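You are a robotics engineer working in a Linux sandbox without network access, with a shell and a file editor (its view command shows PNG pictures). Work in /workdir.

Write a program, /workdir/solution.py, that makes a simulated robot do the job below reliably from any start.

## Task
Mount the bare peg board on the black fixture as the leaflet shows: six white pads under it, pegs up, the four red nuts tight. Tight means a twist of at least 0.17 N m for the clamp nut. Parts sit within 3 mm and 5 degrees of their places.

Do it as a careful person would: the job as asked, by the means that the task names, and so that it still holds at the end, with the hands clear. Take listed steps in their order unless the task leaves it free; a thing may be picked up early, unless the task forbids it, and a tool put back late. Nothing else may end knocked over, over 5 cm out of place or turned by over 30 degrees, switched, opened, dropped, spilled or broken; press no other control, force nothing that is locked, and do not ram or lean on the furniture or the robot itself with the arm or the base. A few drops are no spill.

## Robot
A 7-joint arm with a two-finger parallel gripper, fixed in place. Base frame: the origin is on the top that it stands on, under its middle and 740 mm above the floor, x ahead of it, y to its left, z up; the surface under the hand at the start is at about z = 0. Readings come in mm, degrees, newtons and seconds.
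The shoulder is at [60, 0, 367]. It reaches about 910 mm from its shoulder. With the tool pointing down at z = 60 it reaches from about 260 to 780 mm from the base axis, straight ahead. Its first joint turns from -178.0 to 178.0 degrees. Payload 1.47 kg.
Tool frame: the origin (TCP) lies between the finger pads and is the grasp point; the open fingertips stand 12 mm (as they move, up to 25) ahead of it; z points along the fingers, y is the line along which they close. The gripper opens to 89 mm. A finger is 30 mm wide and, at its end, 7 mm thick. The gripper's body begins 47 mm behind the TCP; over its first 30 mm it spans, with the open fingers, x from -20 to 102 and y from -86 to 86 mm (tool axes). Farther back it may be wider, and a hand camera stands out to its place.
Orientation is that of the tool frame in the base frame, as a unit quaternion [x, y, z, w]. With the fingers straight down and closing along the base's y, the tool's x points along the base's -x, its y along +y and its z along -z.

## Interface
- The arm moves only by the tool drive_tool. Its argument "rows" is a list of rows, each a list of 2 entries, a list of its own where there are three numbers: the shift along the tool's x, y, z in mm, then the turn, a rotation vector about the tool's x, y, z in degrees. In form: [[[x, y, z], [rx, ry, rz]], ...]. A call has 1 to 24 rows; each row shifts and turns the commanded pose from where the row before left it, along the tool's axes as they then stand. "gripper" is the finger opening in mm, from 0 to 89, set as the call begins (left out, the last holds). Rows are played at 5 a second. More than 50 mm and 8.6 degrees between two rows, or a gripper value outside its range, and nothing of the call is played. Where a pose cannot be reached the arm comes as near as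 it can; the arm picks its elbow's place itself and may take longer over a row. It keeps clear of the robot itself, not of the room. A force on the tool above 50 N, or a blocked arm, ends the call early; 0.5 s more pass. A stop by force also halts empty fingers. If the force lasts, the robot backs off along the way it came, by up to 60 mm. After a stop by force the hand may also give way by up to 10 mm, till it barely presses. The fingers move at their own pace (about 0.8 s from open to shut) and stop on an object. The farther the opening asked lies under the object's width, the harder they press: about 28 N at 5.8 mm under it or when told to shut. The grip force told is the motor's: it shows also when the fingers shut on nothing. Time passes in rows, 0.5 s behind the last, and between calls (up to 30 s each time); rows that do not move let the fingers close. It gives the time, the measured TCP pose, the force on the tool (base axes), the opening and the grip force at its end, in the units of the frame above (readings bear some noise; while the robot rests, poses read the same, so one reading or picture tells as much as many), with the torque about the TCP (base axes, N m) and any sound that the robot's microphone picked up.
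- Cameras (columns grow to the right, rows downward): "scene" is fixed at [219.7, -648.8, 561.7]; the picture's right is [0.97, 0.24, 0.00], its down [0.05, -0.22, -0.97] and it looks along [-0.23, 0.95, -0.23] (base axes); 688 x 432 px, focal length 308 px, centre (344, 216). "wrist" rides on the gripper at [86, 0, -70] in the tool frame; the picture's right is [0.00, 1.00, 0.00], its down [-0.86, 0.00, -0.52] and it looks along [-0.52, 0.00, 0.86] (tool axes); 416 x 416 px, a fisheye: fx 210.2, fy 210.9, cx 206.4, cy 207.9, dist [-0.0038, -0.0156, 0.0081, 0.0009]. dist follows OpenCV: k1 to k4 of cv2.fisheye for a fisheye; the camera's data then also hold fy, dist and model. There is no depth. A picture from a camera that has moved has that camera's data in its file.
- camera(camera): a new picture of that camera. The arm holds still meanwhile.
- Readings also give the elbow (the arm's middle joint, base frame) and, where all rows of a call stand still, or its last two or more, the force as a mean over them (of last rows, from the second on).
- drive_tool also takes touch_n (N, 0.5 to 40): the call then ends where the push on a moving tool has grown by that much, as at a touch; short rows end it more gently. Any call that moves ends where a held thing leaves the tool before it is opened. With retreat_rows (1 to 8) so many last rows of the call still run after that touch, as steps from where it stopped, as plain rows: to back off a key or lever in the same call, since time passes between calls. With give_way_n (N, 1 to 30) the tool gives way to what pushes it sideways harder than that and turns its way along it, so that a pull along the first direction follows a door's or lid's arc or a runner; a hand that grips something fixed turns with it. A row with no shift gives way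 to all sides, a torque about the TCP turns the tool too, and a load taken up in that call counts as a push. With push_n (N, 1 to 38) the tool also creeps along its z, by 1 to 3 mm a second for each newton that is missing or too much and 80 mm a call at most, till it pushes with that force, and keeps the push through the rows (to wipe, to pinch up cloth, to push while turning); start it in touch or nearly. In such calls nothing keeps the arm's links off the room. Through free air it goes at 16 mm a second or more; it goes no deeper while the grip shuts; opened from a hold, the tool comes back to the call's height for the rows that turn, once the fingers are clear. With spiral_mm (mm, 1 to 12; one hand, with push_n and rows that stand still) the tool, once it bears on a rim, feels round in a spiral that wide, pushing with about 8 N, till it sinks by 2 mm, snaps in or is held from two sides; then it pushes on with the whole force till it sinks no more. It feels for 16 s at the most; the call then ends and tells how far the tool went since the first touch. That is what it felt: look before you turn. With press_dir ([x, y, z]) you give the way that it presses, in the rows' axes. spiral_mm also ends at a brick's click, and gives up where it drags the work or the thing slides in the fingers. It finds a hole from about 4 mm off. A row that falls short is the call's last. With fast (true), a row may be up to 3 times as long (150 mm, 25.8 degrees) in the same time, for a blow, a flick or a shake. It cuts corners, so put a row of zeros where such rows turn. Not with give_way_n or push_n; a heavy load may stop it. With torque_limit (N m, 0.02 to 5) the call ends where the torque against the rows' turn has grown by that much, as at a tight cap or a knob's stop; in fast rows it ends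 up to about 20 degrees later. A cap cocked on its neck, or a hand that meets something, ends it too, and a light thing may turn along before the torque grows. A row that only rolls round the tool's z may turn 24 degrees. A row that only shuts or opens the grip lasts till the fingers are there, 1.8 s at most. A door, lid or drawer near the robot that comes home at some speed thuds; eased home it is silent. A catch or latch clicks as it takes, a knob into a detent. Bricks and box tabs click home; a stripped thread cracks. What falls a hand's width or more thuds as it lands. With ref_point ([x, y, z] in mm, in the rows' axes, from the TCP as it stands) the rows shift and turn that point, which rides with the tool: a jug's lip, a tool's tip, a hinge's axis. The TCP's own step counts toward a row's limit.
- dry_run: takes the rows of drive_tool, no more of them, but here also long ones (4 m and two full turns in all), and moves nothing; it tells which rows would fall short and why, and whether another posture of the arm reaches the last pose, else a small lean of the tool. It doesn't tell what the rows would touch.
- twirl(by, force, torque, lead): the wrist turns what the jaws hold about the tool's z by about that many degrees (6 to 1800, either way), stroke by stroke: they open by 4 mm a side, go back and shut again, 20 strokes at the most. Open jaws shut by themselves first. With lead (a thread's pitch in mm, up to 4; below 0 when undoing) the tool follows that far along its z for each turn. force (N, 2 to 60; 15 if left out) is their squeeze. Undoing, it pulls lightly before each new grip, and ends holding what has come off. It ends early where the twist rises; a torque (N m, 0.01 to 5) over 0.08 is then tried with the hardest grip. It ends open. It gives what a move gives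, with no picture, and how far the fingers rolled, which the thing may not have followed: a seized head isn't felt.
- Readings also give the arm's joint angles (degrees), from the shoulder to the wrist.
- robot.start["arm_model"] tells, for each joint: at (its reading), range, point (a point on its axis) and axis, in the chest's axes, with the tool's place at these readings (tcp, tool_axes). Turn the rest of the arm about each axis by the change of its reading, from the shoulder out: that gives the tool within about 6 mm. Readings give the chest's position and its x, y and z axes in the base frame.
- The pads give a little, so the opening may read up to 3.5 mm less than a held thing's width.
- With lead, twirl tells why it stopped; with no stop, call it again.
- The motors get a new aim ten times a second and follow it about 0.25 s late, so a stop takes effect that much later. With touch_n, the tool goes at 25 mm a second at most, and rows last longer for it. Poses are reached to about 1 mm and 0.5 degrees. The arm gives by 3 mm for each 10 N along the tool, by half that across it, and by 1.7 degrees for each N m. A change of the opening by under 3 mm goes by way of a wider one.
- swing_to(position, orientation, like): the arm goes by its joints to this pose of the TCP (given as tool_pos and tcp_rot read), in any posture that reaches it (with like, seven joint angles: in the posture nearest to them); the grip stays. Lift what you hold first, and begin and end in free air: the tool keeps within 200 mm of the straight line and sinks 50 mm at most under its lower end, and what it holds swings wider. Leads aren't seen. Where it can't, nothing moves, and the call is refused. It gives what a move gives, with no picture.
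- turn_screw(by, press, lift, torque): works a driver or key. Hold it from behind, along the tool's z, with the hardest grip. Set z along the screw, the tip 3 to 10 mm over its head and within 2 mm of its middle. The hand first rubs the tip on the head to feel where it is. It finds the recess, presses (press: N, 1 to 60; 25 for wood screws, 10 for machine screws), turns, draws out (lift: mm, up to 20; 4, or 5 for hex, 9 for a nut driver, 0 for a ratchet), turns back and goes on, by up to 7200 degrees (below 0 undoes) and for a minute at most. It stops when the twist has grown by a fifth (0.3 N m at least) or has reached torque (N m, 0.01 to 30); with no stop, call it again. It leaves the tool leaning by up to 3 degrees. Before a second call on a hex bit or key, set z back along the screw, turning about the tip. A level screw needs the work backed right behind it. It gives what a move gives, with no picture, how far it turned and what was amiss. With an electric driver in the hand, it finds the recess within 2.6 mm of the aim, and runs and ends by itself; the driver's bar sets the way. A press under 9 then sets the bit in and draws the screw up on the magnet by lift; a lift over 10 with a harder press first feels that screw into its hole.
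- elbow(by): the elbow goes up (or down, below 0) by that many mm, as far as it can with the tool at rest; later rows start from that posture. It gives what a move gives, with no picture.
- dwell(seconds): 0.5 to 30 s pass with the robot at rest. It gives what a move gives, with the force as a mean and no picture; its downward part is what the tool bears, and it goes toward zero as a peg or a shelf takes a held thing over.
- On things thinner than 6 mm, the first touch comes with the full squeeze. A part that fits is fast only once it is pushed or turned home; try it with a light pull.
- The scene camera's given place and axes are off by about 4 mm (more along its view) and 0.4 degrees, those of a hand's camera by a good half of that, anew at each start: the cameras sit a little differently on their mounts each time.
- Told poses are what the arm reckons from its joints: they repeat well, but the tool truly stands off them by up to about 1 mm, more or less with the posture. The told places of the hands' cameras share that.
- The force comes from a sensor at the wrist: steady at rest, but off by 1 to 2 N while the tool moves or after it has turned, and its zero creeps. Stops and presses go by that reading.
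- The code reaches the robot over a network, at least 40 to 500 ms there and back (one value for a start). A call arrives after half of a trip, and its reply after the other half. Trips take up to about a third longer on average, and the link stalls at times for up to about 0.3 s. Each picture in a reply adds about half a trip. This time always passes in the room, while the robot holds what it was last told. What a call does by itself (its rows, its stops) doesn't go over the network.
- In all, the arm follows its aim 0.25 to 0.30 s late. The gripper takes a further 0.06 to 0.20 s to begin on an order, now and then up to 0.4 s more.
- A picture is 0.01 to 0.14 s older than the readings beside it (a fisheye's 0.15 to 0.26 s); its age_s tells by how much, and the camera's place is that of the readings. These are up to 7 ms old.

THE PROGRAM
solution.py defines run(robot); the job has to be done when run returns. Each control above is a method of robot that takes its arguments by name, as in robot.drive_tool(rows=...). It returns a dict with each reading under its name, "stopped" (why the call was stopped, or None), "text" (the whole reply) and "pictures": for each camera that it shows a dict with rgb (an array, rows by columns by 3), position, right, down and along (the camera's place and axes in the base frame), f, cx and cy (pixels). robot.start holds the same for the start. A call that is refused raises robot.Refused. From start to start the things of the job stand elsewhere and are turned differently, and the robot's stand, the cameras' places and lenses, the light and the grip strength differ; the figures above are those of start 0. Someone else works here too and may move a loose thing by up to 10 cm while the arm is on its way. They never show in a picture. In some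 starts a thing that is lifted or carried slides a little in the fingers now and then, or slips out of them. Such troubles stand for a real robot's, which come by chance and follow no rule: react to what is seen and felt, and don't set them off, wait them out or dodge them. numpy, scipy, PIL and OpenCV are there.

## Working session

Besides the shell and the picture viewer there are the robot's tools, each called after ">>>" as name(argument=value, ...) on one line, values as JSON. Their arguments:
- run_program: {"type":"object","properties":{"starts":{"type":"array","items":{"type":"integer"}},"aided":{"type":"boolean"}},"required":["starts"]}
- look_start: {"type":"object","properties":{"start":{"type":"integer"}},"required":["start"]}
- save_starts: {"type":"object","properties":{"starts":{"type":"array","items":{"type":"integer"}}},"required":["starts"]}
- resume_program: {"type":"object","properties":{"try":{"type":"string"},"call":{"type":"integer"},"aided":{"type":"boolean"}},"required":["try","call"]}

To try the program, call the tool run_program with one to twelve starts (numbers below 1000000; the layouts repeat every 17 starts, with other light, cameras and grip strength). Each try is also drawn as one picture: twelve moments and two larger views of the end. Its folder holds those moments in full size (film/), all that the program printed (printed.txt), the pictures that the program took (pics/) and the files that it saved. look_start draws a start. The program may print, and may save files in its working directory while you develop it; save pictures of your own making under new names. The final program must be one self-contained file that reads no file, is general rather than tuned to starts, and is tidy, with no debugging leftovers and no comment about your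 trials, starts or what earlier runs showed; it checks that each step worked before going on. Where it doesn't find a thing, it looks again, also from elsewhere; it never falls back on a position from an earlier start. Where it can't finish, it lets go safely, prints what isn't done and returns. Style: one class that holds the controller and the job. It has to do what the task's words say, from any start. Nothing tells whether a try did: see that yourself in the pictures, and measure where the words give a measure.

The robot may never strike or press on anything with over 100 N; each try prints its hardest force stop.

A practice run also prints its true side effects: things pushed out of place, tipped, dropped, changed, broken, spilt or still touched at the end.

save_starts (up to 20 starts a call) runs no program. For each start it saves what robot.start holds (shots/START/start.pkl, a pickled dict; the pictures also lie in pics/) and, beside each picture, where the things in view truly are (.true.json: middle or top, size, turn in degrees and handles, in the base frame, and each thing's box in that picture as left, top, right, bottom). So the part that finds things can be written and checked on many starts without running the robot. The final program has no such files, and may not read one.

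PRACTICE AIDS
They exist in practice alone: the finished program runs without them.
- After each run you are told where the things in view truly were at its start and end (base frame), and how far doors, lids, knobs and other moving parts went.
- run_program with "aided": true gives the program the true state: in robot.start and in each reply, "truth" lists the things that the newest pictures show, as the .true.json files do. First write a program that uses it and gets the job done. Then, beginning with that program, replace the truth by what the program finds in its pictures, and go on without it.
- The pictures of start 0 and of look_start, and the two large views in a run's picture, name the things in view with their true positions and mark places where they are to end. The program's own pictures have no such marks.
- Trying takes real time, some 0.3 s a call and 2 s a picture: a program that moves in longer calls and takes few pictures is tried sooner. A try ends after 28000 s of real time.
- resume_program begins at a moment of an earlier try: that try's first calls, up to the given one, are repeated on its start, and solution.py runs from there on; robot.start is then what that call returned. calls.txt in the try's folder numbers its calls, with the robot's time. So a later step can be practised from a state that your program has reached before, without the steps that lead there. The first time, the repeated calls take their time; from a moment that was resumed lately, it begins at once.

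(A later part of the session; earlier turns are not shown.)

```bash
cd /workdir; grep -v '^dry' $(ls -d runs/* | tail -1)/printed.txt | cut -c1-400;  grep -m2 '^dry' $(ls -d runs/* | tail -1)/printed.txt | cut -c1-700
```

```text
swing [400   0 200] [  0. -12.   0. 153.  -0.  39.   0.] 0.0 -> [3.994e+02 1.000e-01 1.995e+02] None [0.4, -12.4, -0.4, 153.5, -0.1, 38.9, 0.1] 3.4
    would fall short: row 1 (row 1: the arm would meet the robot's body; short by 100.0 mm and 16.0 degrees; no clear posture reaches the last pose from here; it does with the tool turned by [-29.0, -8.0, 0.0] degrees about the base axes)
    would fall short: row 1 (row 1: the arm would meet the robot's body; short by 109.0 mm and 24.0 degrees; no clear posture reaches the last pose from here; it does with the tool turned by [-11.0, -11.0, 0.0] degrees about the base axes)
    every row is in reach
    would fall short: row 1 (row 1: the arm would meet the robot's body; short by 17.0 mm and 2.0 degrees; no clear posture reaches the last pose from here; it does with the tool turned by [4.0, 14.0, 0.0] degrees about the base axes)
    would fall short: row 1 (row 1: the arm would meet the robot's body; short by 16.0 mm and 0.0 degrees; no clear posture reaches the last pose from here; it does with the tool turned by [-11.0, 11.0, 0.0] degrees about the base axes)
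    would fall short: row 1 (row 1: the arm would meet the robot's body; short by 164.0 mm and 33.0 degrees; another posture of the arm reaches the last pose)
    every row is in reach
    every row is in reach
    every row is in reach
    would fall short: row 1 (row 1: the arm is stretched; short by 125.0 mm and 0.0 degrees; no clear posture reaches the last pose from here)
    every row is in reach
dry (123, 230, 26) {'stopped': None, 'would fall short': "row 1 (row 1: the arm would meet the robot's body; short by 100.0 mm and 16.0 degrees; no clear posture reaches the last pose from here; it does with the tool turned by [-29.0, -8.0, 0.0] degrees about the base axes)"}
dry (123, 230, 26) {'stopped': None, 'would fall short': "row 1 (row 1: the arm would meet the robot's body; short by 109.0 mm and 24.0 degrees; no clear posture reaches the last pose from here; it does with the tool turned by [-11.0, -11.0, 0.0] degrees about the base axes)"}
```

```bash
cd /workdir && ls && ls dev runs shots && cat dev/base.py && cat dev/cam.py && cat dev/mont.py && cat dev/list.py
```

```text
dev
pics
runs
shots
solution.py
start0
dev:
a.png
b.png
base.py
cam.py
leaf0.png
leaf1.png
leaf2.png
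leaf3.png
leaf4.png
leaf5.png
leaf6.png
list.py
m_scene0.png
m_scene1.png
m_wrist0.png
m_wrist1.png
mont.py
t1.py
t2.py
t3.py
t4.py

runs:
002_start1
003_start15
004_start3
005_start3
006_start3
007_start3
008_start3
009_start3
010_start3
011_start16

shots:
0
1
10
11
12
13
14
15
16
2
3
4
5
6
7
8
9
import numpy as np, cv2, pickle, time
from scipy.spatial.transform import Rotation as Rot
DOWN=np.diag([-1.,1.,-1.])
def rz(a): return Rot.from_euler('z',a,degrees=True).as_matrix()
def down(yaw,tilt=0): return rz(yaw)@Rot.from_euler('y',-tilt,degrees=True).as_matrix()@DOWN
class B:
    def __init__(s,robot):
        s.r=robot; s.n=0; s.log=[]; s.take(robot.start)
    def take(s,o):
        s.o=o; s.p=np.array(o['tool_pos'],float); s.R=Rot.from_quat(o['tcp_rot']).as_matrix(); return o
    def rows(s,p,R,step=45,turn=8):
        p=np.array(p,float); rv=Rot.from_matrix(s.R.T@R).as_rotvec(degrees=True)
        n=max(1,int(np.ceil(max(np.linalg.norm(p-s.p)/step,np.linalg.norm(rv)/turn))))
        out=[];Rc=s.R
        for i in range(n):
            out.append([(Rc.T@(p-s.p)/n).tolist(),(rv/n).tolist()]); Rc=Rc@Rot.from_rotvec(rv/n,degrees=True).as_matrix()
        return out
    def go(s,p,R=None,step=45,**k):
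        R=s.R if R is None else R
        while True:
            rows=s.rows(p,R,step)
            o=s.take(s.r.drive_tool(rows=rows[:24],**k))
            if len(rows)<=24 or o['stopped']: break
        if o['stopped'] or np.linalg.norm(s.p-p)>2.5: print('go',np.round(p,1),'->',s.p,o['stopped'],o['joint angles'],o['ft_force'],o['width'])
        return o
    def snap(s,name,cam='wrist'):
        o=s.r.camera(camera=cam); pic=o['pictures'][cam]
        pickle.dump({k:v for k,v in o.items()},open(f'{name}.pkl','wb'))
        cv2.imwrite(f'{name}.png',pic['rgb'][...,::-1]); return o
class Arm:
    def __init__(s,start):
        m=start['arm_model']; C=np.array(start['chest axes'],float).T; c=np.array(start['chest position'],float)
        s.at=np.array(m['at']); s.lim=np.array(m['range']); s.pt=np.array(m['point'])@C.T+c
        ax=np.array(m['axis'])@C.T; s.ax=ax/np.linalg.norm(ax,axis=1,keepdims=True)
        s.tcp=C@np.array(m['tcp'])+c; s.R0=Rot.from_matrix(C@np.array(m['tool_axes']).T).as_matrix()
    def fk(s,q):
        R=np.eye(3);t=np.zeros(3);P=[];A=[]
        for i in range(7):
            P.append(R@s.pt[i]+t);A.append(R@s.ax[i])
            Q=cv2.Rodrigues(s.ax[i]*np.radians(q[i]-s.at[i]))[0]
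            t=R@(s.pt[i]-Q@s.pt[i])+t;R=R@Q
        return R@s.tcp+t,R@s.R0,np.array(P),np.array(A)
    def ik(s,p,R,q0=None):
        p=np.array(p,float)
        az=np.degrees(np.arctan2(p[1],p[0]-60)); 
        if q0 is None:
            yaw=np.degrees(np.arctan2(R[0,1]*-1,R[1,1]))
            q=np.array([az,30,0,100,0,50,(az-yaw+360)%360-180.])
        else: q=np.array(q0,float)
        free=[0,1,3,4,5,6]
        for it in range(100):
            t,Q,P,A=s.fk(q)
            e=np.r_[p-t,200*cv2.Rodrigues(R@Q.T)[0].ravel()]
            if np.linalg.norm(e)<0.05: break
            J=np.vstack([np.cross(A,t-P).T,200*A.T])[:,free]
            d=np.degrees(np.linalg.solve(J.T@J+100*np.eye(6),J.T@e))
            q[free]+=d*min(1,15/np.abs(d).max())
        return q,np.linalg.norm(e)
def swing(b,p,R,**k):
    q,e=b.arm.ik(p,R)
    try:
        o=b.take(b.r.swing_to(position=list(map(float,p)),orientation=Rot.from_matrix(R).as_quat().tolist(),like=q.tolist()))
        print('swing',np.round(p,1),np.round(q),round(e,1),'->',b.p,o['stopped'],o['joint angles'],o['time'])
    except b.r.Refused as x: print('refused',p,np.round(q),e,x)
Z=[[0,0,0],[0,0,0]]
def short(o): return f"t={o['time']} p={o['tool_pos']} F={o['ft_force']} M={o['moment']} w={o['width']} g={o['grip_force']} stop={str(o['stopped'])[:40]}"
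def extra(o):
    known=('stopped','time','tool_pos','tcp_rot','ft_force','moment','width','grip_force','joint','elbow','chest')
    return [l for l in o['text'].split('\n') if not l.startswith(known)]
def drive(b,rows,tag='',**k):
    o=b.take(b.r.drive_tool(rows=rows,**k)); print('  ',tag,short(o),extra(o)); return o
def probe(b,tag,n=24,step=1,N=2):
    drive(b,[[[0,0,step],[0,0,0]]]*n,'probe '+tag,touch_n=N)
    drive(b,[Z]*3,'  rest')

def truth(b,name):
    o=b.r.camera(camera='wrist'); return [(t['centre'],t['yaw'],t['tilt'],t['foot_top_z']) for t in o['truth'] if name in t['name']]
def vmove(b,d,n,tag='',rest=0,**k):
    return drive(b,[[(b.R.T@np.array(d,float)/n).tolist(),[0,0,0]]]*n+[Z]*rest,tag,**k)
import numpy as np,cv2,pickle
def project(pic,P):
    d=np.asarray(P,float)-pic['position']; x=d@pic['right'];y=d@pic['down'];z=d@pic['along']
    if pic.get('model')!='fisheye': return np.stack([pic['cx']+pic['f']*x/z,pic['cy']+pic['f']*y/z],-1)
    r=np.hypot(x,y)+1e-9;t=np.arctan2(r,z);k=pic['dist'];t2=t*t
    td=t*(1+t2*(k[0]+t2*(k[1]+t2*(k[2]+t2*k[3]))))
    return np.stack([pic['cx']+pic['f']*td*x/r,pic['cy']+pic['fy']*td*y/r],-1)
def ray(pic,uv):
    uv=np.asarray(uv,float)
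    a=(uv[...,0]-pic['cx'])/pic['f'];b=(uv[...,1]-pic['cy'])/pic.get('fy',pic['f'])
    if pic.get('model')=='fisheye':
        td=np.hypot(a,b)+1e-12;t=td.copy();k=pic['dist']
        for _ in range(8):
            t2=t*t;t=td/(1+t2*(k[0]+t2*(k[1]+t2*(k[2]+t2*k[3]))))
        s=np.sin(t)/td; a,b,c=a*s,b*s,np.cos(t)
    else: c=np.ones_like(a)
    return a[...,None]*pic['right']+b[...,None]*pic['down']+c[...,None]*pic['along']
def onplane(pic,uv,z):
    d=ray(pic,uv); return pic['position']+d*((z-pic['position'][2])/d[...,2])[...,None]
def plane(pic,o,u,v,w,h,interp=cv2.INTER_CUBIC):
    i,j=np.meshgrid(np.arange(w),np.arange(h))
    uv=project(pic,np.array(o,float)+i[...,None]*np.array(u,float)+j[...,None]*np.array(v,float)).astype(np.float32)
    return cv2.remap(pic['rgb'],uv[...,0],uv[...,1],interp)
def load(f,c='wrist'): return pickle.load(open(f,'rb'))['pictures'][c]
import sys,cv2,numpy as np
out=sys.argv[1]; n=int(sys.argv[2]); sc=float(sys.argv[3])
ims=[cv2.resize(cv2.imread(f),None,fx=sc,fy=sc,interpolation=cv2.INTER_CUBIC) for f in sys.argv[4:]]
for im,f in zip(ims,sys.argv[4:]): cv2.putText(im,f.split('/')[-1],(3,14),0,0.5,(0,255,255),1)
h=max(i.shape[0] for i in ims);w=max(i.shape[1] for i in ims)
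ims=[np.pad(i,((0,h-i.shape[0]),(0,w-i.shape[1]),(0,0))) for i in ims]
while len(ims)%n: ims.append(ims[0]*0)
cv2.imwrite(out,np.vstack([np.hstack(ims[i:i+n]) for i in range(0,len(ims),n)]))
import json,pickle,numpy as np
for s in range(17):
    st=pickle.load(open(f'shots/{s}/start.pkl','rb'))
    T={}
    for c in('scene','wrist'):
        for t in json.load(open(f'shots/{s}/pics/000_{c}.true.json'))['things']:
            T[(t['name'],tuple(t['centre']))]=t
    print('---',s,st['tool_pos'],st['tcp_rot'],st['joint angles'],'scene',st['pictures']['scene']['position'],st['pictures']['scene']['f'], st['chest position'])
    by={}
    for (n,c),t in sorted(T.items()):
        by.setdefault(n,[]).append((int(c[0]),int(c[1]),int(c[2]))+((t['yaw'],t['size']) if n not in('spacer pad','clamp nut') else ()))
    for n,v in by.items():
        if n in('spacer pad','clamp nut','bare peg board','fixture leaflet') or 'fix' in n: print('  ',n,v)
    print('   others',[n for n in by if n not in('spacer pad','clamp nut','bare peg board','fixture leaflet')])
```

```bash
cd /workdir && python3 dev/list.py | cut -c1-400 && cat solution.py | tail -80
```

```text
--- 0 [457.7, -66.6, 340.5] [0.0, 1.0, 0.0, -0.001] [-97.7, -52.8, 66.1, 124.6, 46.9, 85.6, 131.4] scene [ 219.7 -648.8  561.7] 308.4 [-0.0, -0.0, 367.0]
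   bare peg board [(735, 240, 47, 0.0, [223.0, 167.0, 7.0])]
   clamp nut [(324, 279, 8), (471, 10, 8), (575, 46, 8), (622, 183, 8)]
   spacer pad [(155, 313, 7), (191, 151, 7), (226, 315, 7), (263, 390, 7), (311, 146, 7), (381, 102, 7)]
   others []
--- 1 [320.5, 345.9, 354.8] [0.001, 1.0, 0.0, 0.0] [46.6, -8.0, 6.0, 121.0, 0.9, 66.9, -127.7] scene [ 220.2 -649.2  721.2] 284.2 [0.0, -0.0, 367.0]
   bare peg board [(785, 290, 47, 0.0, [223.0, 167.0, 7.0])]
   clamp nut [(323, 272, 8), (587, 390, 8), (649, 216, 8), (666, 330, 8)]
   fixture leaflet [(579, 561, 133, 4.0, [420.0, 193.0, 265.0])]
   spacer pad [(196, 276, 7), (278, 329, 7), (347, 359, 7), (363, 36, 7), (488, 79, 7), (496, 147, 7)]
   others ['black resistor block', 'brown led block', 'four-stud bridge', 'three-stud bridge']
--- 2 [415.0, 53.0, 329.7] [0.001, 1.0, 0.0, 0.0] [83.7, -50.8, -58.7, 134.6, -42.1, 80.9, -134.2] scene [ 50.5 499.3 561.1] 253.2 [-0.0, 0.1, 366.9]
   bare peg board [(685, 290, 47, 0.0, [223.0, 167.0, 7.0])]
   clamp nut [(90, 302, 8), (278, 372, 8), (577, 320, 8), (587, 251, 8)]
   spacer pad [(138, 460, 7), (209, 322, 7), (275, 217, 7), (286, 156, 7), (325, 61, 7), (500, 163, 7)]
   others []
--- 3 [320.4, 372.6, 282.4] [0.0, 1.0, -0.001, 0.0] [49.3, 0.1, 5.8, 124.5, 0.0, 55.5, -125.0] scene [ 399.7 -498.8  561.6] 292.5 [-0.1, 0.2, 367.0]
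   bare peg board [(685, 290, 47, 0.0, [223.0, 167.0, 7.0])]
   clamp nut [(185, 222, 8), (338, 174, 8), (544, 278, 8), (604, 314, 8)]
   fixture leaflet [(550, 540, 133, -1.0, [420.0, 193.0, 265.0])]
   spacer pad [(123, 230, 7), (245, 177, 7), (253, 422, 7), (255, 365, 7), (262, 274, 7), (424, 140, 7)]
   others ['brown led block', 'four-stud bridge']
--- 4 [117.0, -465.2, 304.9] [0.0, 1.0, 0.0, 0.0] [-82.0, 1.1, -1.0, 119.4, 0.0, 59.5, 97.0] scene [ 399.6 -499.7  721. ] 337.9 [-0.0, -0.1, 366.9]
   bare peg board [(240, -685, 47, -90.0, [223.0, 167.0, 7.0])]
   clamp nut [(55, -459, 8), (232, -193, 8), (319, -202, 8), (375, -174, 8)]
   spacer pad [(55, -195, 7), (77, -292, 7), (142, -170, 7), (361, -316, 7), (363, -496, 7), (363, -120, 7)]
   others []
--- 5 [359.5, 140.0, 345.5] [0.0, 1.0, 0.0, -0.002] [56.7, -31.8, -26.9, 139.8, -14.5, 69.8, -141.5] scene [220.3 499.2 561.1] 278.1 [-0.1, -0.0, 367.0]
   bare peg board [(685, 290, 47, 0.0, [223.0, 167.0, 7.0])]
   clamp nut [(308, 419, 8), (425, 398, 8), (571, 309, 8), (610, 431, 8)]
   spacer pad [(166, 247, 7), (239, 376, 7), (240, 226, 7), (242, 143, 7), (346, 168, 7), (481, 112, 7)]
   others []
--- 6 [434.5, 58.1, 334.5] [0.0, 1.0, -0.001, 0.0] [85.5, -45.4, -61.1, 130.8, -39.6, 78.6, -137.0] scene [ 50.5 499.1 561.5] 292.6 [0.1, 0.1, 367.0]
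   bare peg board [(654, -315, 47, -45.0, [223.0, 167.0, 7.0])]
   clamp nut [(371, -254, 8), (520, -9, 8), (560, -222, 8), (608, -76, 8)]
   fixture leaflet [(675, 69, 133, -45.0, [420.0, 193.0, 265.0])]
   spacer pad [(228, 136, 7), (259, -140, 7), (266, 13, 7), (323, -188, 7), (354, 74, 7), (370, -9, 7)]
   others ['black resistor block', 'brown led block', 'four-stud bridge', 'three-stud bridge']
--- 7 [457.6, 70.1, 278.9] [0.001, 1.0, 0.0, 0.0] [87.5, -31.7, -70.8, 133.3, -33.9, 62.7, -143.1] scene [ 50.5 499.1 561.3] 326.8 [0.0, -0.2, 367.1]
   bare peg board [(835, 240, 47, 0.0, [223.0, 167.0, 7.0])]
   clamp nut [(482, 96, 8), (690, 135, 8), (708, 202, 8), (723, 323, 8)]
   spacer pad [(325, 282, 7), (325, 338, 7), (340, 209, 7), (415, 35, 7), (467, 358, 7), (594, 68, 7)]
   others ['brown led block', 'four-stud bridge', 'three-stud bridge']
--- 8 [85.0, 473.2, 332.1] [0.001, 1.0, 0.001, 0.0] [81.6, 0.6, 5.4, 115.4, 0.0, 63.9, -92.9] scene [219.9 500.  720.3] 247.2 [-0.1, -0.1, 366.9]
   bare peg board [(685, 290, 47, 0.0, [223.0, 167.0, 7.0])]
   clamp nut [(174, 393, 8), (384, 173, 8), (522, 400, 8), (621, 360, 8)]
   spacer pad [(93, 262, 7), (116, 393, 7), (155, 466, 7), (384, 114, 7), (452, 166, 7), (468, 430, 7)]
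   others ['black resistor block', 'brown led block', 'four-stud bridge', 'three-stud bridge', 'yellow lamp block']
--- 9 [460.7, -46.1, 302.8] [0.0, 1.0, 0.0, 0.0] [-93.4, -50.7, 70.4, 129.1, 48.0, 78.6, 134.9] scene [400.1 499.3 720.9] 332.6 [-0.1, -0.1, 367.1]
   bare peg board [(685, 290, 47, 0.0, [223.0, 167.0, 7.0])]
   clamp nut [(190, 252, 8), (273, 318, 8), (459, 391, 8), (489, 441, 8)]
   spacer pad [(74, 253, 7), (185, 39, 7), (247, 400, 7), (296, 151, 7), (393, 160, 7), (481, 126, 7)]
   others []
--- 10 [524.5, -103.5, 259.6] [-0.001, 1.0, -0.001, 0.001] [63.4, 49.1, -91.5, 118.0, 52.2, 73.0, 130.5] scene [220.3 499.3 721.1] 293.1 [-0.2, 0.2, 367.0]
   bare peg board [(835, 240, 47, 0.0, [223.0, 167.0, 7.0])]
   clamp nut [(411, 325, 8), (692, 326, 8), (726, 156, 8), (793, 360, 8)]
   spacer pad [(296, 431, 7), (345, 253, 7), (351, 343, 7), (514, 369, 7), (516, 103, 7), (577, 134, 7)]
   others []
--- 11 [213.0, 401.0, 296.1] [0.0, 1.0, 0.0, 0.0] [63.5, -5.7, 5.5, 128.5, 0.7, 57.1, -111.4] scene [  50.5 -649.1  561.3] 297.0 [0.2, -0.0, 367.0]
   bare peg board [(785, 290, 47, 0.0, [223.0, 167.0, 7.0])]
   clamp nut [(257, 297, 8), (428, 421, 8), (513, 432, 8), (675, 324, 8)]
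   spacer pad [(285, 356, 7), (369, 177, 7), (370, 270, 7), (409, 89, 7), (535, 110, 7), (632, 168, 7)]
   others ['black resistor block', 'brown led block', 'four-stud bridge', 'three-stud bridge', 'yellow lamp block']
--- 12 [457.6, 70.6, 330.1] [0.001, 1.0, 0.0, 0.0] [90.3, -40.4, -66.2, 127.2, -37.8, 75.4, -138.5] scene [ 399.9 -648.8  561.8] 279.3 [0.1, -0.1, 366.9]
   bare peg board [(785, 240, 47, 0.0, [223.0, 167.0, 7.0])]
   clamp nut [(371, 169, 8), (466, 58, 8), (530, 350, 8), (647, 233, 8)]
   spacer pad [(302, 281, 7), (302, 341, 7), (320, 85, 7), (383, -54, 7), (464, 120, 7), (643, 113, 7)]
   others []
--- 13 [303.9, 226.9, 284.1] [0.0, 1.0, 0.001, 0.0] [43.5, -24.0, -0.5, 147.6, -0.2, 56.4, -136.9] scene [  50.5 -499.4  721.1] 325.7 [-0.1, -0.0, 367.0]
   bare peg board [(216, -194, 47, -135.0, [223.0, 167.0, 7.0])]
   clamp nut [(173, -274, 8), (252, -275, 8), (357, -171, 8), (587, 133, 8)]
   spacer pad [(237, 15, 7), (292, 125, 7), (335, 199, 7), (444, -132, 7), (457, 273, 7), (526, 154, 7)]
   others ['brown led block']
--- 14 [406.6, 109.2, 358.3] [0.0, 1.0, -0.002, -0.002] [72.2, -32.5, -45.3, 132.0, -23.5, 73.8, -141.2] scene [ 220.3 -649.1  561.3] 309.1 [0.0, 0.1, 367.0]
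   bare peg board [(689, -279, 47, -45.0, [223.0, 167.0, 7.0])]
   clamp nut [(340, -111, 8), (348, -47, 8), (525, 36, 8), (778, -178, 8)]
   fixture leaflet [(710, 79, 133, -44.0, [420.0, 193.0, 265.0])]
   spacer pad [(227, -60, 7), (311, -4, 7), (329, 186, 7), (388, -163, 7), (428, 147, 7), (569, -9, 7)]
   others ['black resistor block', 'brown led block', 'four-stud bridge', 'three-stud bridge']
--- 15 [456.0, 278.0, 312.8] [0.0, 1.0, 0.0, 0.0] [24.7, 3.6, 10.6, 115.2, -0.7, 61.3, -144.3] scene [  50.2 -649.   561.2] 285.0 [0.0, -0.0, 366.9]
   bare peg board [(785, 240, 47, 0.0, [223.0, 167.0, 7.0])]
   clamp nut [(280, 207, 8), (422, 135, 8), (554, 117, 8), (577, 361, 8)]
   fixture leaflet [(572, 499, 133, 1.0, [420.0, 193.0, 265.0])]
   spacer pad [(275, 393, 7), (283, 260, 7), (364, 279, 7), (380, 70, 7), (381, -2, 7), (479, 101, 7)]
   others []
--- 16 [363.5, 116.0, 276.4] [0.001, 1.0, -0.001, 0.0] [70.6, -36.3, -46.1, 148.4, -29.0, 61.9, -134.6] scene [220.  499.5 720.9] 259.0 [-0.1, -0.0, 367.0]
   bare peg board [(685, 290, 47, 0.0, [223.0, 167.0, 7.0])]
   clamp nut [(161, 350, 8), (211, 355, 8), (288, 407, 8), (476, 164, 8)]
   spacer pad [(158, 518, 7), (173, 83, 7), (203, 237, 7), (275, 41, 7), (401, 145, 7), (408, 413, 7)]
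   others ['brown led block']
        s.o=o; s.p=np.array(o['tool_pos'],float); s.R=Rot.from_quat(o['tcp_rot']).as_matrix(); return o
    def rows(s,p,R,step=45,turn=8):
        p=np.array(p,float); rv=Rot.from_matrix(s.R.T@R).as_rotvec(degrees=True)
        n=max(1,int(np.ceil(max(np.linalg.norm(p-s.p)/step,np.linalg.norm(rv)/turn))))
        out=[];Rc=s.R
        for i in range(n):
            out.append([(Rc.T@(p-s.p)/n).tolist(),(rv/n).tolist()]); Rc=Rc@Rot.from_rotvec(rv/n,degrees=True).as_matrix()
        return out
    def go(s,p,R=None,step=45,**k):
        R=s.R if R is None else R
        while True:
            rows=s.rows(p,R,step)
            o=s.take(s.r.drive_tool(rows=rows[:24],**k))
            if len(rows)<=24 or o['stopped']: break
        if o['stopped'] or np.linalg.norm(s.p-p)>2.5: print('go',np.round(p,1),'->',s.p,o['stopped'],o['joint angles'],o['ft_force'],o['width'])
        return o
    def snap(s,name,cam='wrist'):
        o=s.r.camera(camera=cam); pic=o['pictures'][cam]
        pickle.dump({k:v for k,v in o.items()},open(f'{name}.pkl','wb'))
        cv2.imwrite(f'{name}.png',pic['rgb'][...,::-1]); return o
class Arm:
    def __init__(s,start):
        m=start['arm_model']; C=np.array(start['chest axes'],float).T; c=np.array(start['chest position'],float)
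        s.at=np.array(m['at']); s.lim=np.array(m['range']); s.pt=np.array(m['point'])@C.T+c
        ax=np.array(m['axis'])@C.T; s.ax=ax/np.linalg.norm(ax,axis=1,keepdims=True)
        s.tcp=C@np.array(m['tcp'])+c; s.R0=Rot.from_matrix(C@np.array(m['tool_axes']).T).as_matrix()
    def fk(s,q):
        R=np.eye(3);t=np.zeros(3);P=[];A=[]
        for i in range(7):
            P.append(R@s.pt[i]+t);A.append(R@s.ax[i])
            Q=cv2.Rodrigues(s.ax[i]*np.radians(q[i]-s.at[i]))[0]
            t=R@(s.pt[i]-Q@s.pt[i])+t;R=R@Q
        return R@s.tcp+t,R@s.R0,np.array(P),np.array(A)
    def ik(s,p,R,q0=None):
        p=np.array(p,float)
        az=np.degrees(np.arctan2(p[1],p[0]-60)); 
        if q0 is None:
            yaw=np.degrees(np.arctan2(R[0,1]*-1,R[1,1]))
            q=np.array([az,30,0,100,0,50,(az-yaw+360)%360-180.])
        else: q=np.array(q0,float)
        free=[0,1,3,4,5,6]
        for it in range(100):
            t,Q,P,A=s.fk(q)
            e=np.r_[p-t,200*cv2.Rodrigues(R@Q.T)[0].ravel()]
            if np.linalg.norm(e)<0.05: break
            J=np.vstack([np.cross(A,t-P).T,200*A.T])[:,free]
            d=np.degrees(np.linalg.solve(J.T@J+100*np.eye(6),J.T@e))
            q[free]+=d*min(1,15/np.abs(d).max())
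        return q,np.linalg.norm(e)
def swing(b,p,R,**k):
    q,e=b.arm.ik(p,R)
    try:
        o=b.take(b.r.swing_to(position=list(map(float,p)),orientation=Rot.from_matrix(R).as_quat().tolist(),like=q.tolist()))
        print('swing',np.round(p,1),np.round(q),round(e,1),'->',b.p,o['stopped'],o['joint angles'],o['time'])
    except b.r.Refused as x: print('refused',p,np.round(q),e,x)
Z=[[0,0,0],[0,0,0]]
def short(o): return f"t={o['time']} p={o['tool_pos']} F={o['ft_force']} M={o['moment']} w={o['width']} g={o['grip_force']} stop={str(o['stopped'])[:40]}"
def extra(o):
    known=('stopped','time','tool_pos','tcp_rot','ft_force','moment','width','grip_force','joint','elbow','chest')
    return [l for l in o['text'].split('\n') if not l.startswith(known)]
def drive(b,rows,tag='',**k):
    o=b.take(b.r.drive_tool(rows=rows,**k)); print('  ',tag,short(o),extra(o)); return o
def probe(b,tag,n=24,step=1,N=2):
    drive(b,[[[0,0,step],[0,0,0]]]*n,'probe '+tag,touch_n=N)
    drive(b,[Z]*3,'  rest')

def truth(b,name):
    o=b.r.camera(camera='wrist'); return [(t['centre'],t['yaw'],t['tilt'],t['foot_top_z']) for t in o['truth'] if name in t['name']]
def vmove(b,d,n,tag='',rest=0,**k):
    return drive(b,[[(b.R.T@np.array(d,float)/n).tolist(),[0,0,0]]]*n+[Z]*rest,tag,**k)
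def dry(b,p,R):
    rv=Rot.from_matrix(b.R.T@R).as_rotvec(degrees=True)
    o=b.r.dry_run(rows=[[(b.R.T@(np.array(p)-b.p)).tolist(),rv.tolist()]])
    print('dry',p,{k:v for k,v in o.items() if k not in('truth','pictures','text')}); print('   ',o['text'][:600])
def run(robot):
    b=B(robot); b.arm=Arm(robot.start)
    swing(b,[400,0,200],down(180))
    for p,yaw in [((123,230,26),240),((123,230,26),270),((173,83,26),180),((173,83,26),210),((185,39,26),180),((74,253,26),270),((55,-195,26),90),((142,-170,26),130),((400,0,26),180),((900,0,26),180)]:
        dry(b,p,down(yaw))
    dry(b,(400,0,26),down(0))
```

View /workdir/start0/pics/000_scene.png

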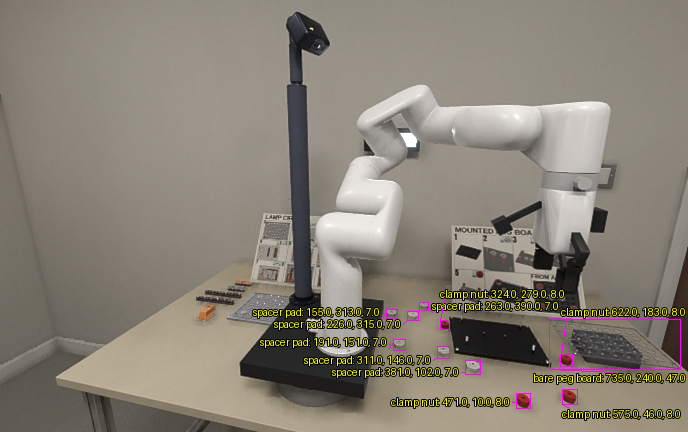

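View /workdir/dev/m_scene0.png

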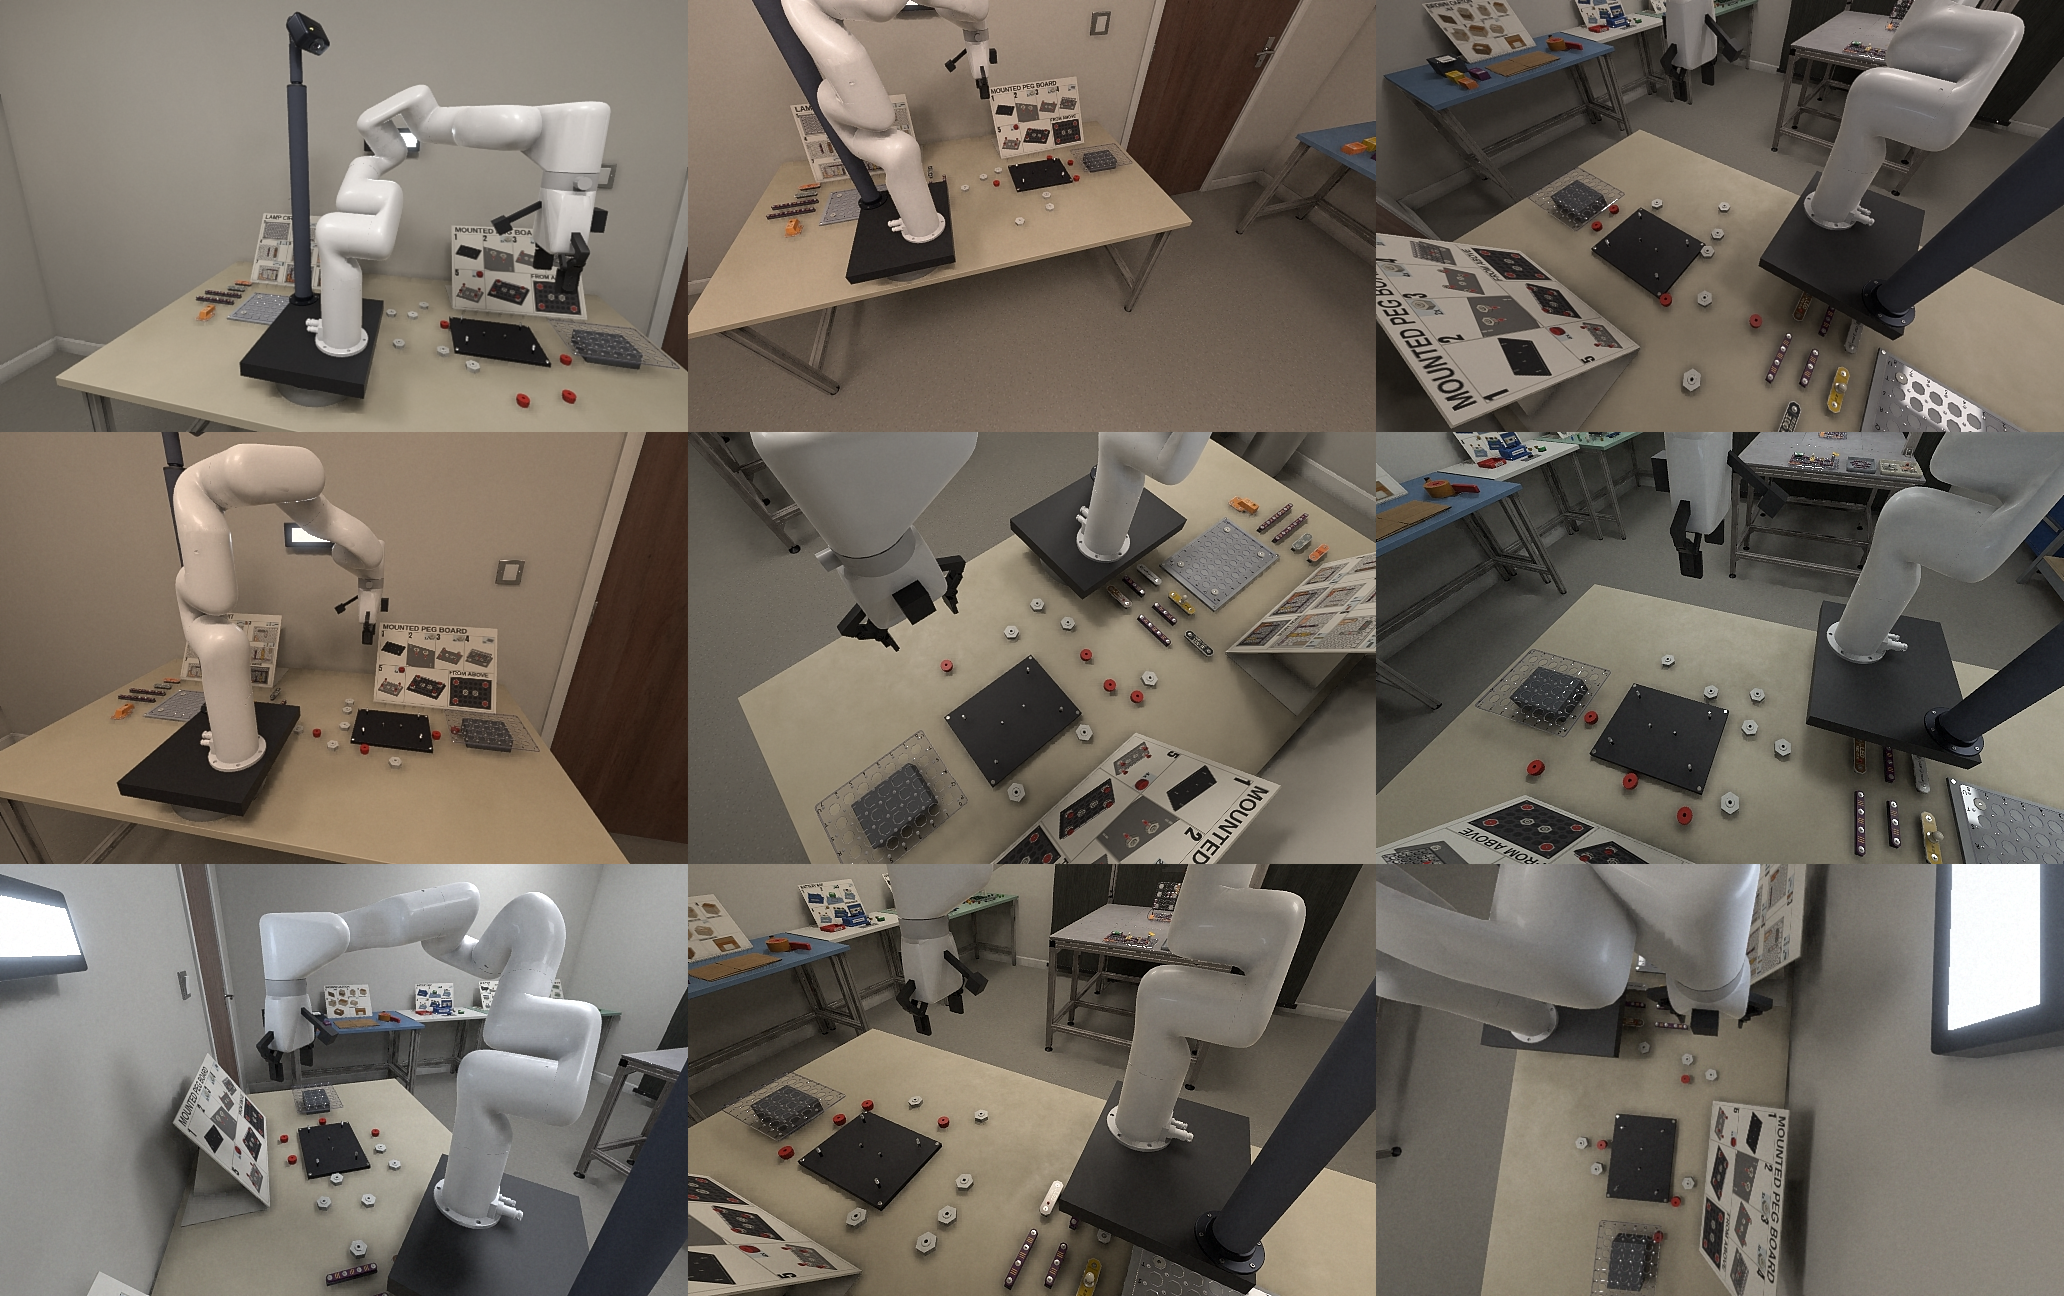

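```bash
cd /workdir && for d in runs/*; do echo $d; ls $d | tr '\n' ' ' | cut -c1-900; echo; done
```

```text
runs/002_start1
pics 

runs/003_start15
brd0.pkl brd0.png brd1.pkl brd1.png calls.txt film film.png fix0.pkl fix0.png fix1.pkl fix1.png fix2.pkl fix2.png leaf0.pkl leaf0.png leaf1.pkl leaf1.png leaf2.pkl leaf2.png leaf3.pkl leaf3.png leaf4.pkl leaf4.png leaf5.pkl leaf5.png leaf6.pkl leaf6.png nut0.pkl nut0.png nut1.pkl nut1.png pad0.pkl pad0.png pad1.pkl pad1.png pics printed.txt solution.py 

runs/004_start3
brd0.pkl brd0.png brd1.pkl brd1.png brd2.pkl brd2.png brd3.pkl brd3.png brd4.pkl brd4.png calls.txt film film.png fix0.pkl fix0.png fix1.pkl fix1.png fix2.pkl fix2.png fix3.pkl fix3.png leaf0.pkl leaf0.png leaf1.pkl leaf1.png leaf2.pkl leaf2.png leaf3.pkl leaf3.png leaf4.pkl leaf4.png leaf5.pkl leaf5.png leaf6.pkl leaf6.png pics printed.txt solution.py 

runs/005_start3
calls.txt film film.png g0.pkl g0.png g1.pkl g1.png g2.pkl g2.png g3.pkl g3.png g4.pkl g4.png pics printed.txt s3.pkl s3.png solution.py 

runs/006_start3
c0.pkl c0.png c1.pkl c1.png c2.pkl c2.png c3.pkl c3.png c4.pkl c4.png c5.pkl c5.png c6.pkl c6.png calls.txt film film.png l0.pkl l0.png l1.pkl l1.png l2.pkl l2.png l3.pkl l3.png l4.pkl l4.png l5.pkl l5.png l6.pkl l6.png pics printed.txt solution.py 

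runs/007_start3
a0.pkl a0.png a1.pkl a1.png a2.pkl a2.png a3.pkl a3.png a4.pkl a4.png a5.pkl a5.png a6.pkl a6.png c0.pkl c0.png c1.pkl c1.png c2.pkl c2.png c3.pkl c3.png c4.pkl c4.png c5.pkl c5.png c6.pkl c6.png calls.txt film film.png l0.pkl l0.png l1.pkl l1.png l2.pkl l2.png l3.pkl l3.png l4.pkl l4.png l5.pkl l5.png l6.pkl l6.png pics printed.txt solution.py 

runs/008_start3
a0.pkl a0.png a1.pkl a1.png a2.pkl a2.png a3.pkl a3.png a4.pkl a4.png a5.pkl a5.png c0.pkl c0.png c1.pkl c1.png c2.pkl c2.png c3.pkl c3.png c4.pkl c4.png c5.pkl c5.png calls.txt film film.png l0.pkl l0.png l1.pkl l1.png l2.pkl l2.png l3.pkl l3.png l4.pkl l4.png l5.pkl l5.png pics printed.txt solution.py 

runs/009_start3
b0.pkl b0.png b1.pkl b1.png b2.pkl b2.png b3.pkl b3.png b4.pkl b4.png b5.pkl b5.png calls.txt film film.png p0a.pkl p0a.png p0b.pkl p0b.png p0c.pkl p0c.png p0d.pkl p0d.png p1a.pkl p1a.png p1b.pkl p1b.png p1c.pkl p1c.png p1d.pkl p1d.png p2a.pkl p2a.png p2b.pkl p2b.png p2c.pkl p2c.png p2d.pkl p2d.png p3a.pkl p3a.png p3b.pkl p3b.png p3c.pkl p3c.png p3d.pkl p3d.png p4a.pkl p4a.png p4b.pkl p4b.png p4c.pkl p4c.png p4d.pkl p4d.png p5a.pkl p5a.png p5b.pkl p5b.png p5c.pkl p5c.png p5d.pkl p5d.png pads.pkl pads.png pics printed.txt solution.py 

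runs/010_start3
calls.txt film film.png n0a.pkl n0a.png n0b.pkl n0b.png n0c.pkl n0c.png n0d0.pkl n0d0.png n0d1.pkl n0d1.png n0d2.pkl n0d2.png n1a.pkl n1a.png n1b.pkl n1b.png n1c.pkl n1c.png n1d0.pkl n1d0.png n1d1.pkl n1d1.png n1d2.pkl n1d2.png pics printed.txt solution.py 

runs/011_start16
calls.txt film film.png pics printed.txt solution.py 
```

```bash
cd /workdir && python3 dev/mont.py dev/a.png 4 1.2 runs/004_start3/fix[0-3].png runs/004_start3/brd[0-3].png runs/009_start3/p0[abcd].png && python3 dev/mont.py dev/b.png 4 1.2 runs/009_start3/pads.png runs/009_start3/b[0-5].png runs/010_start3/n0{a,b,c,d0,d2}.png
```

```text
(no output)
```

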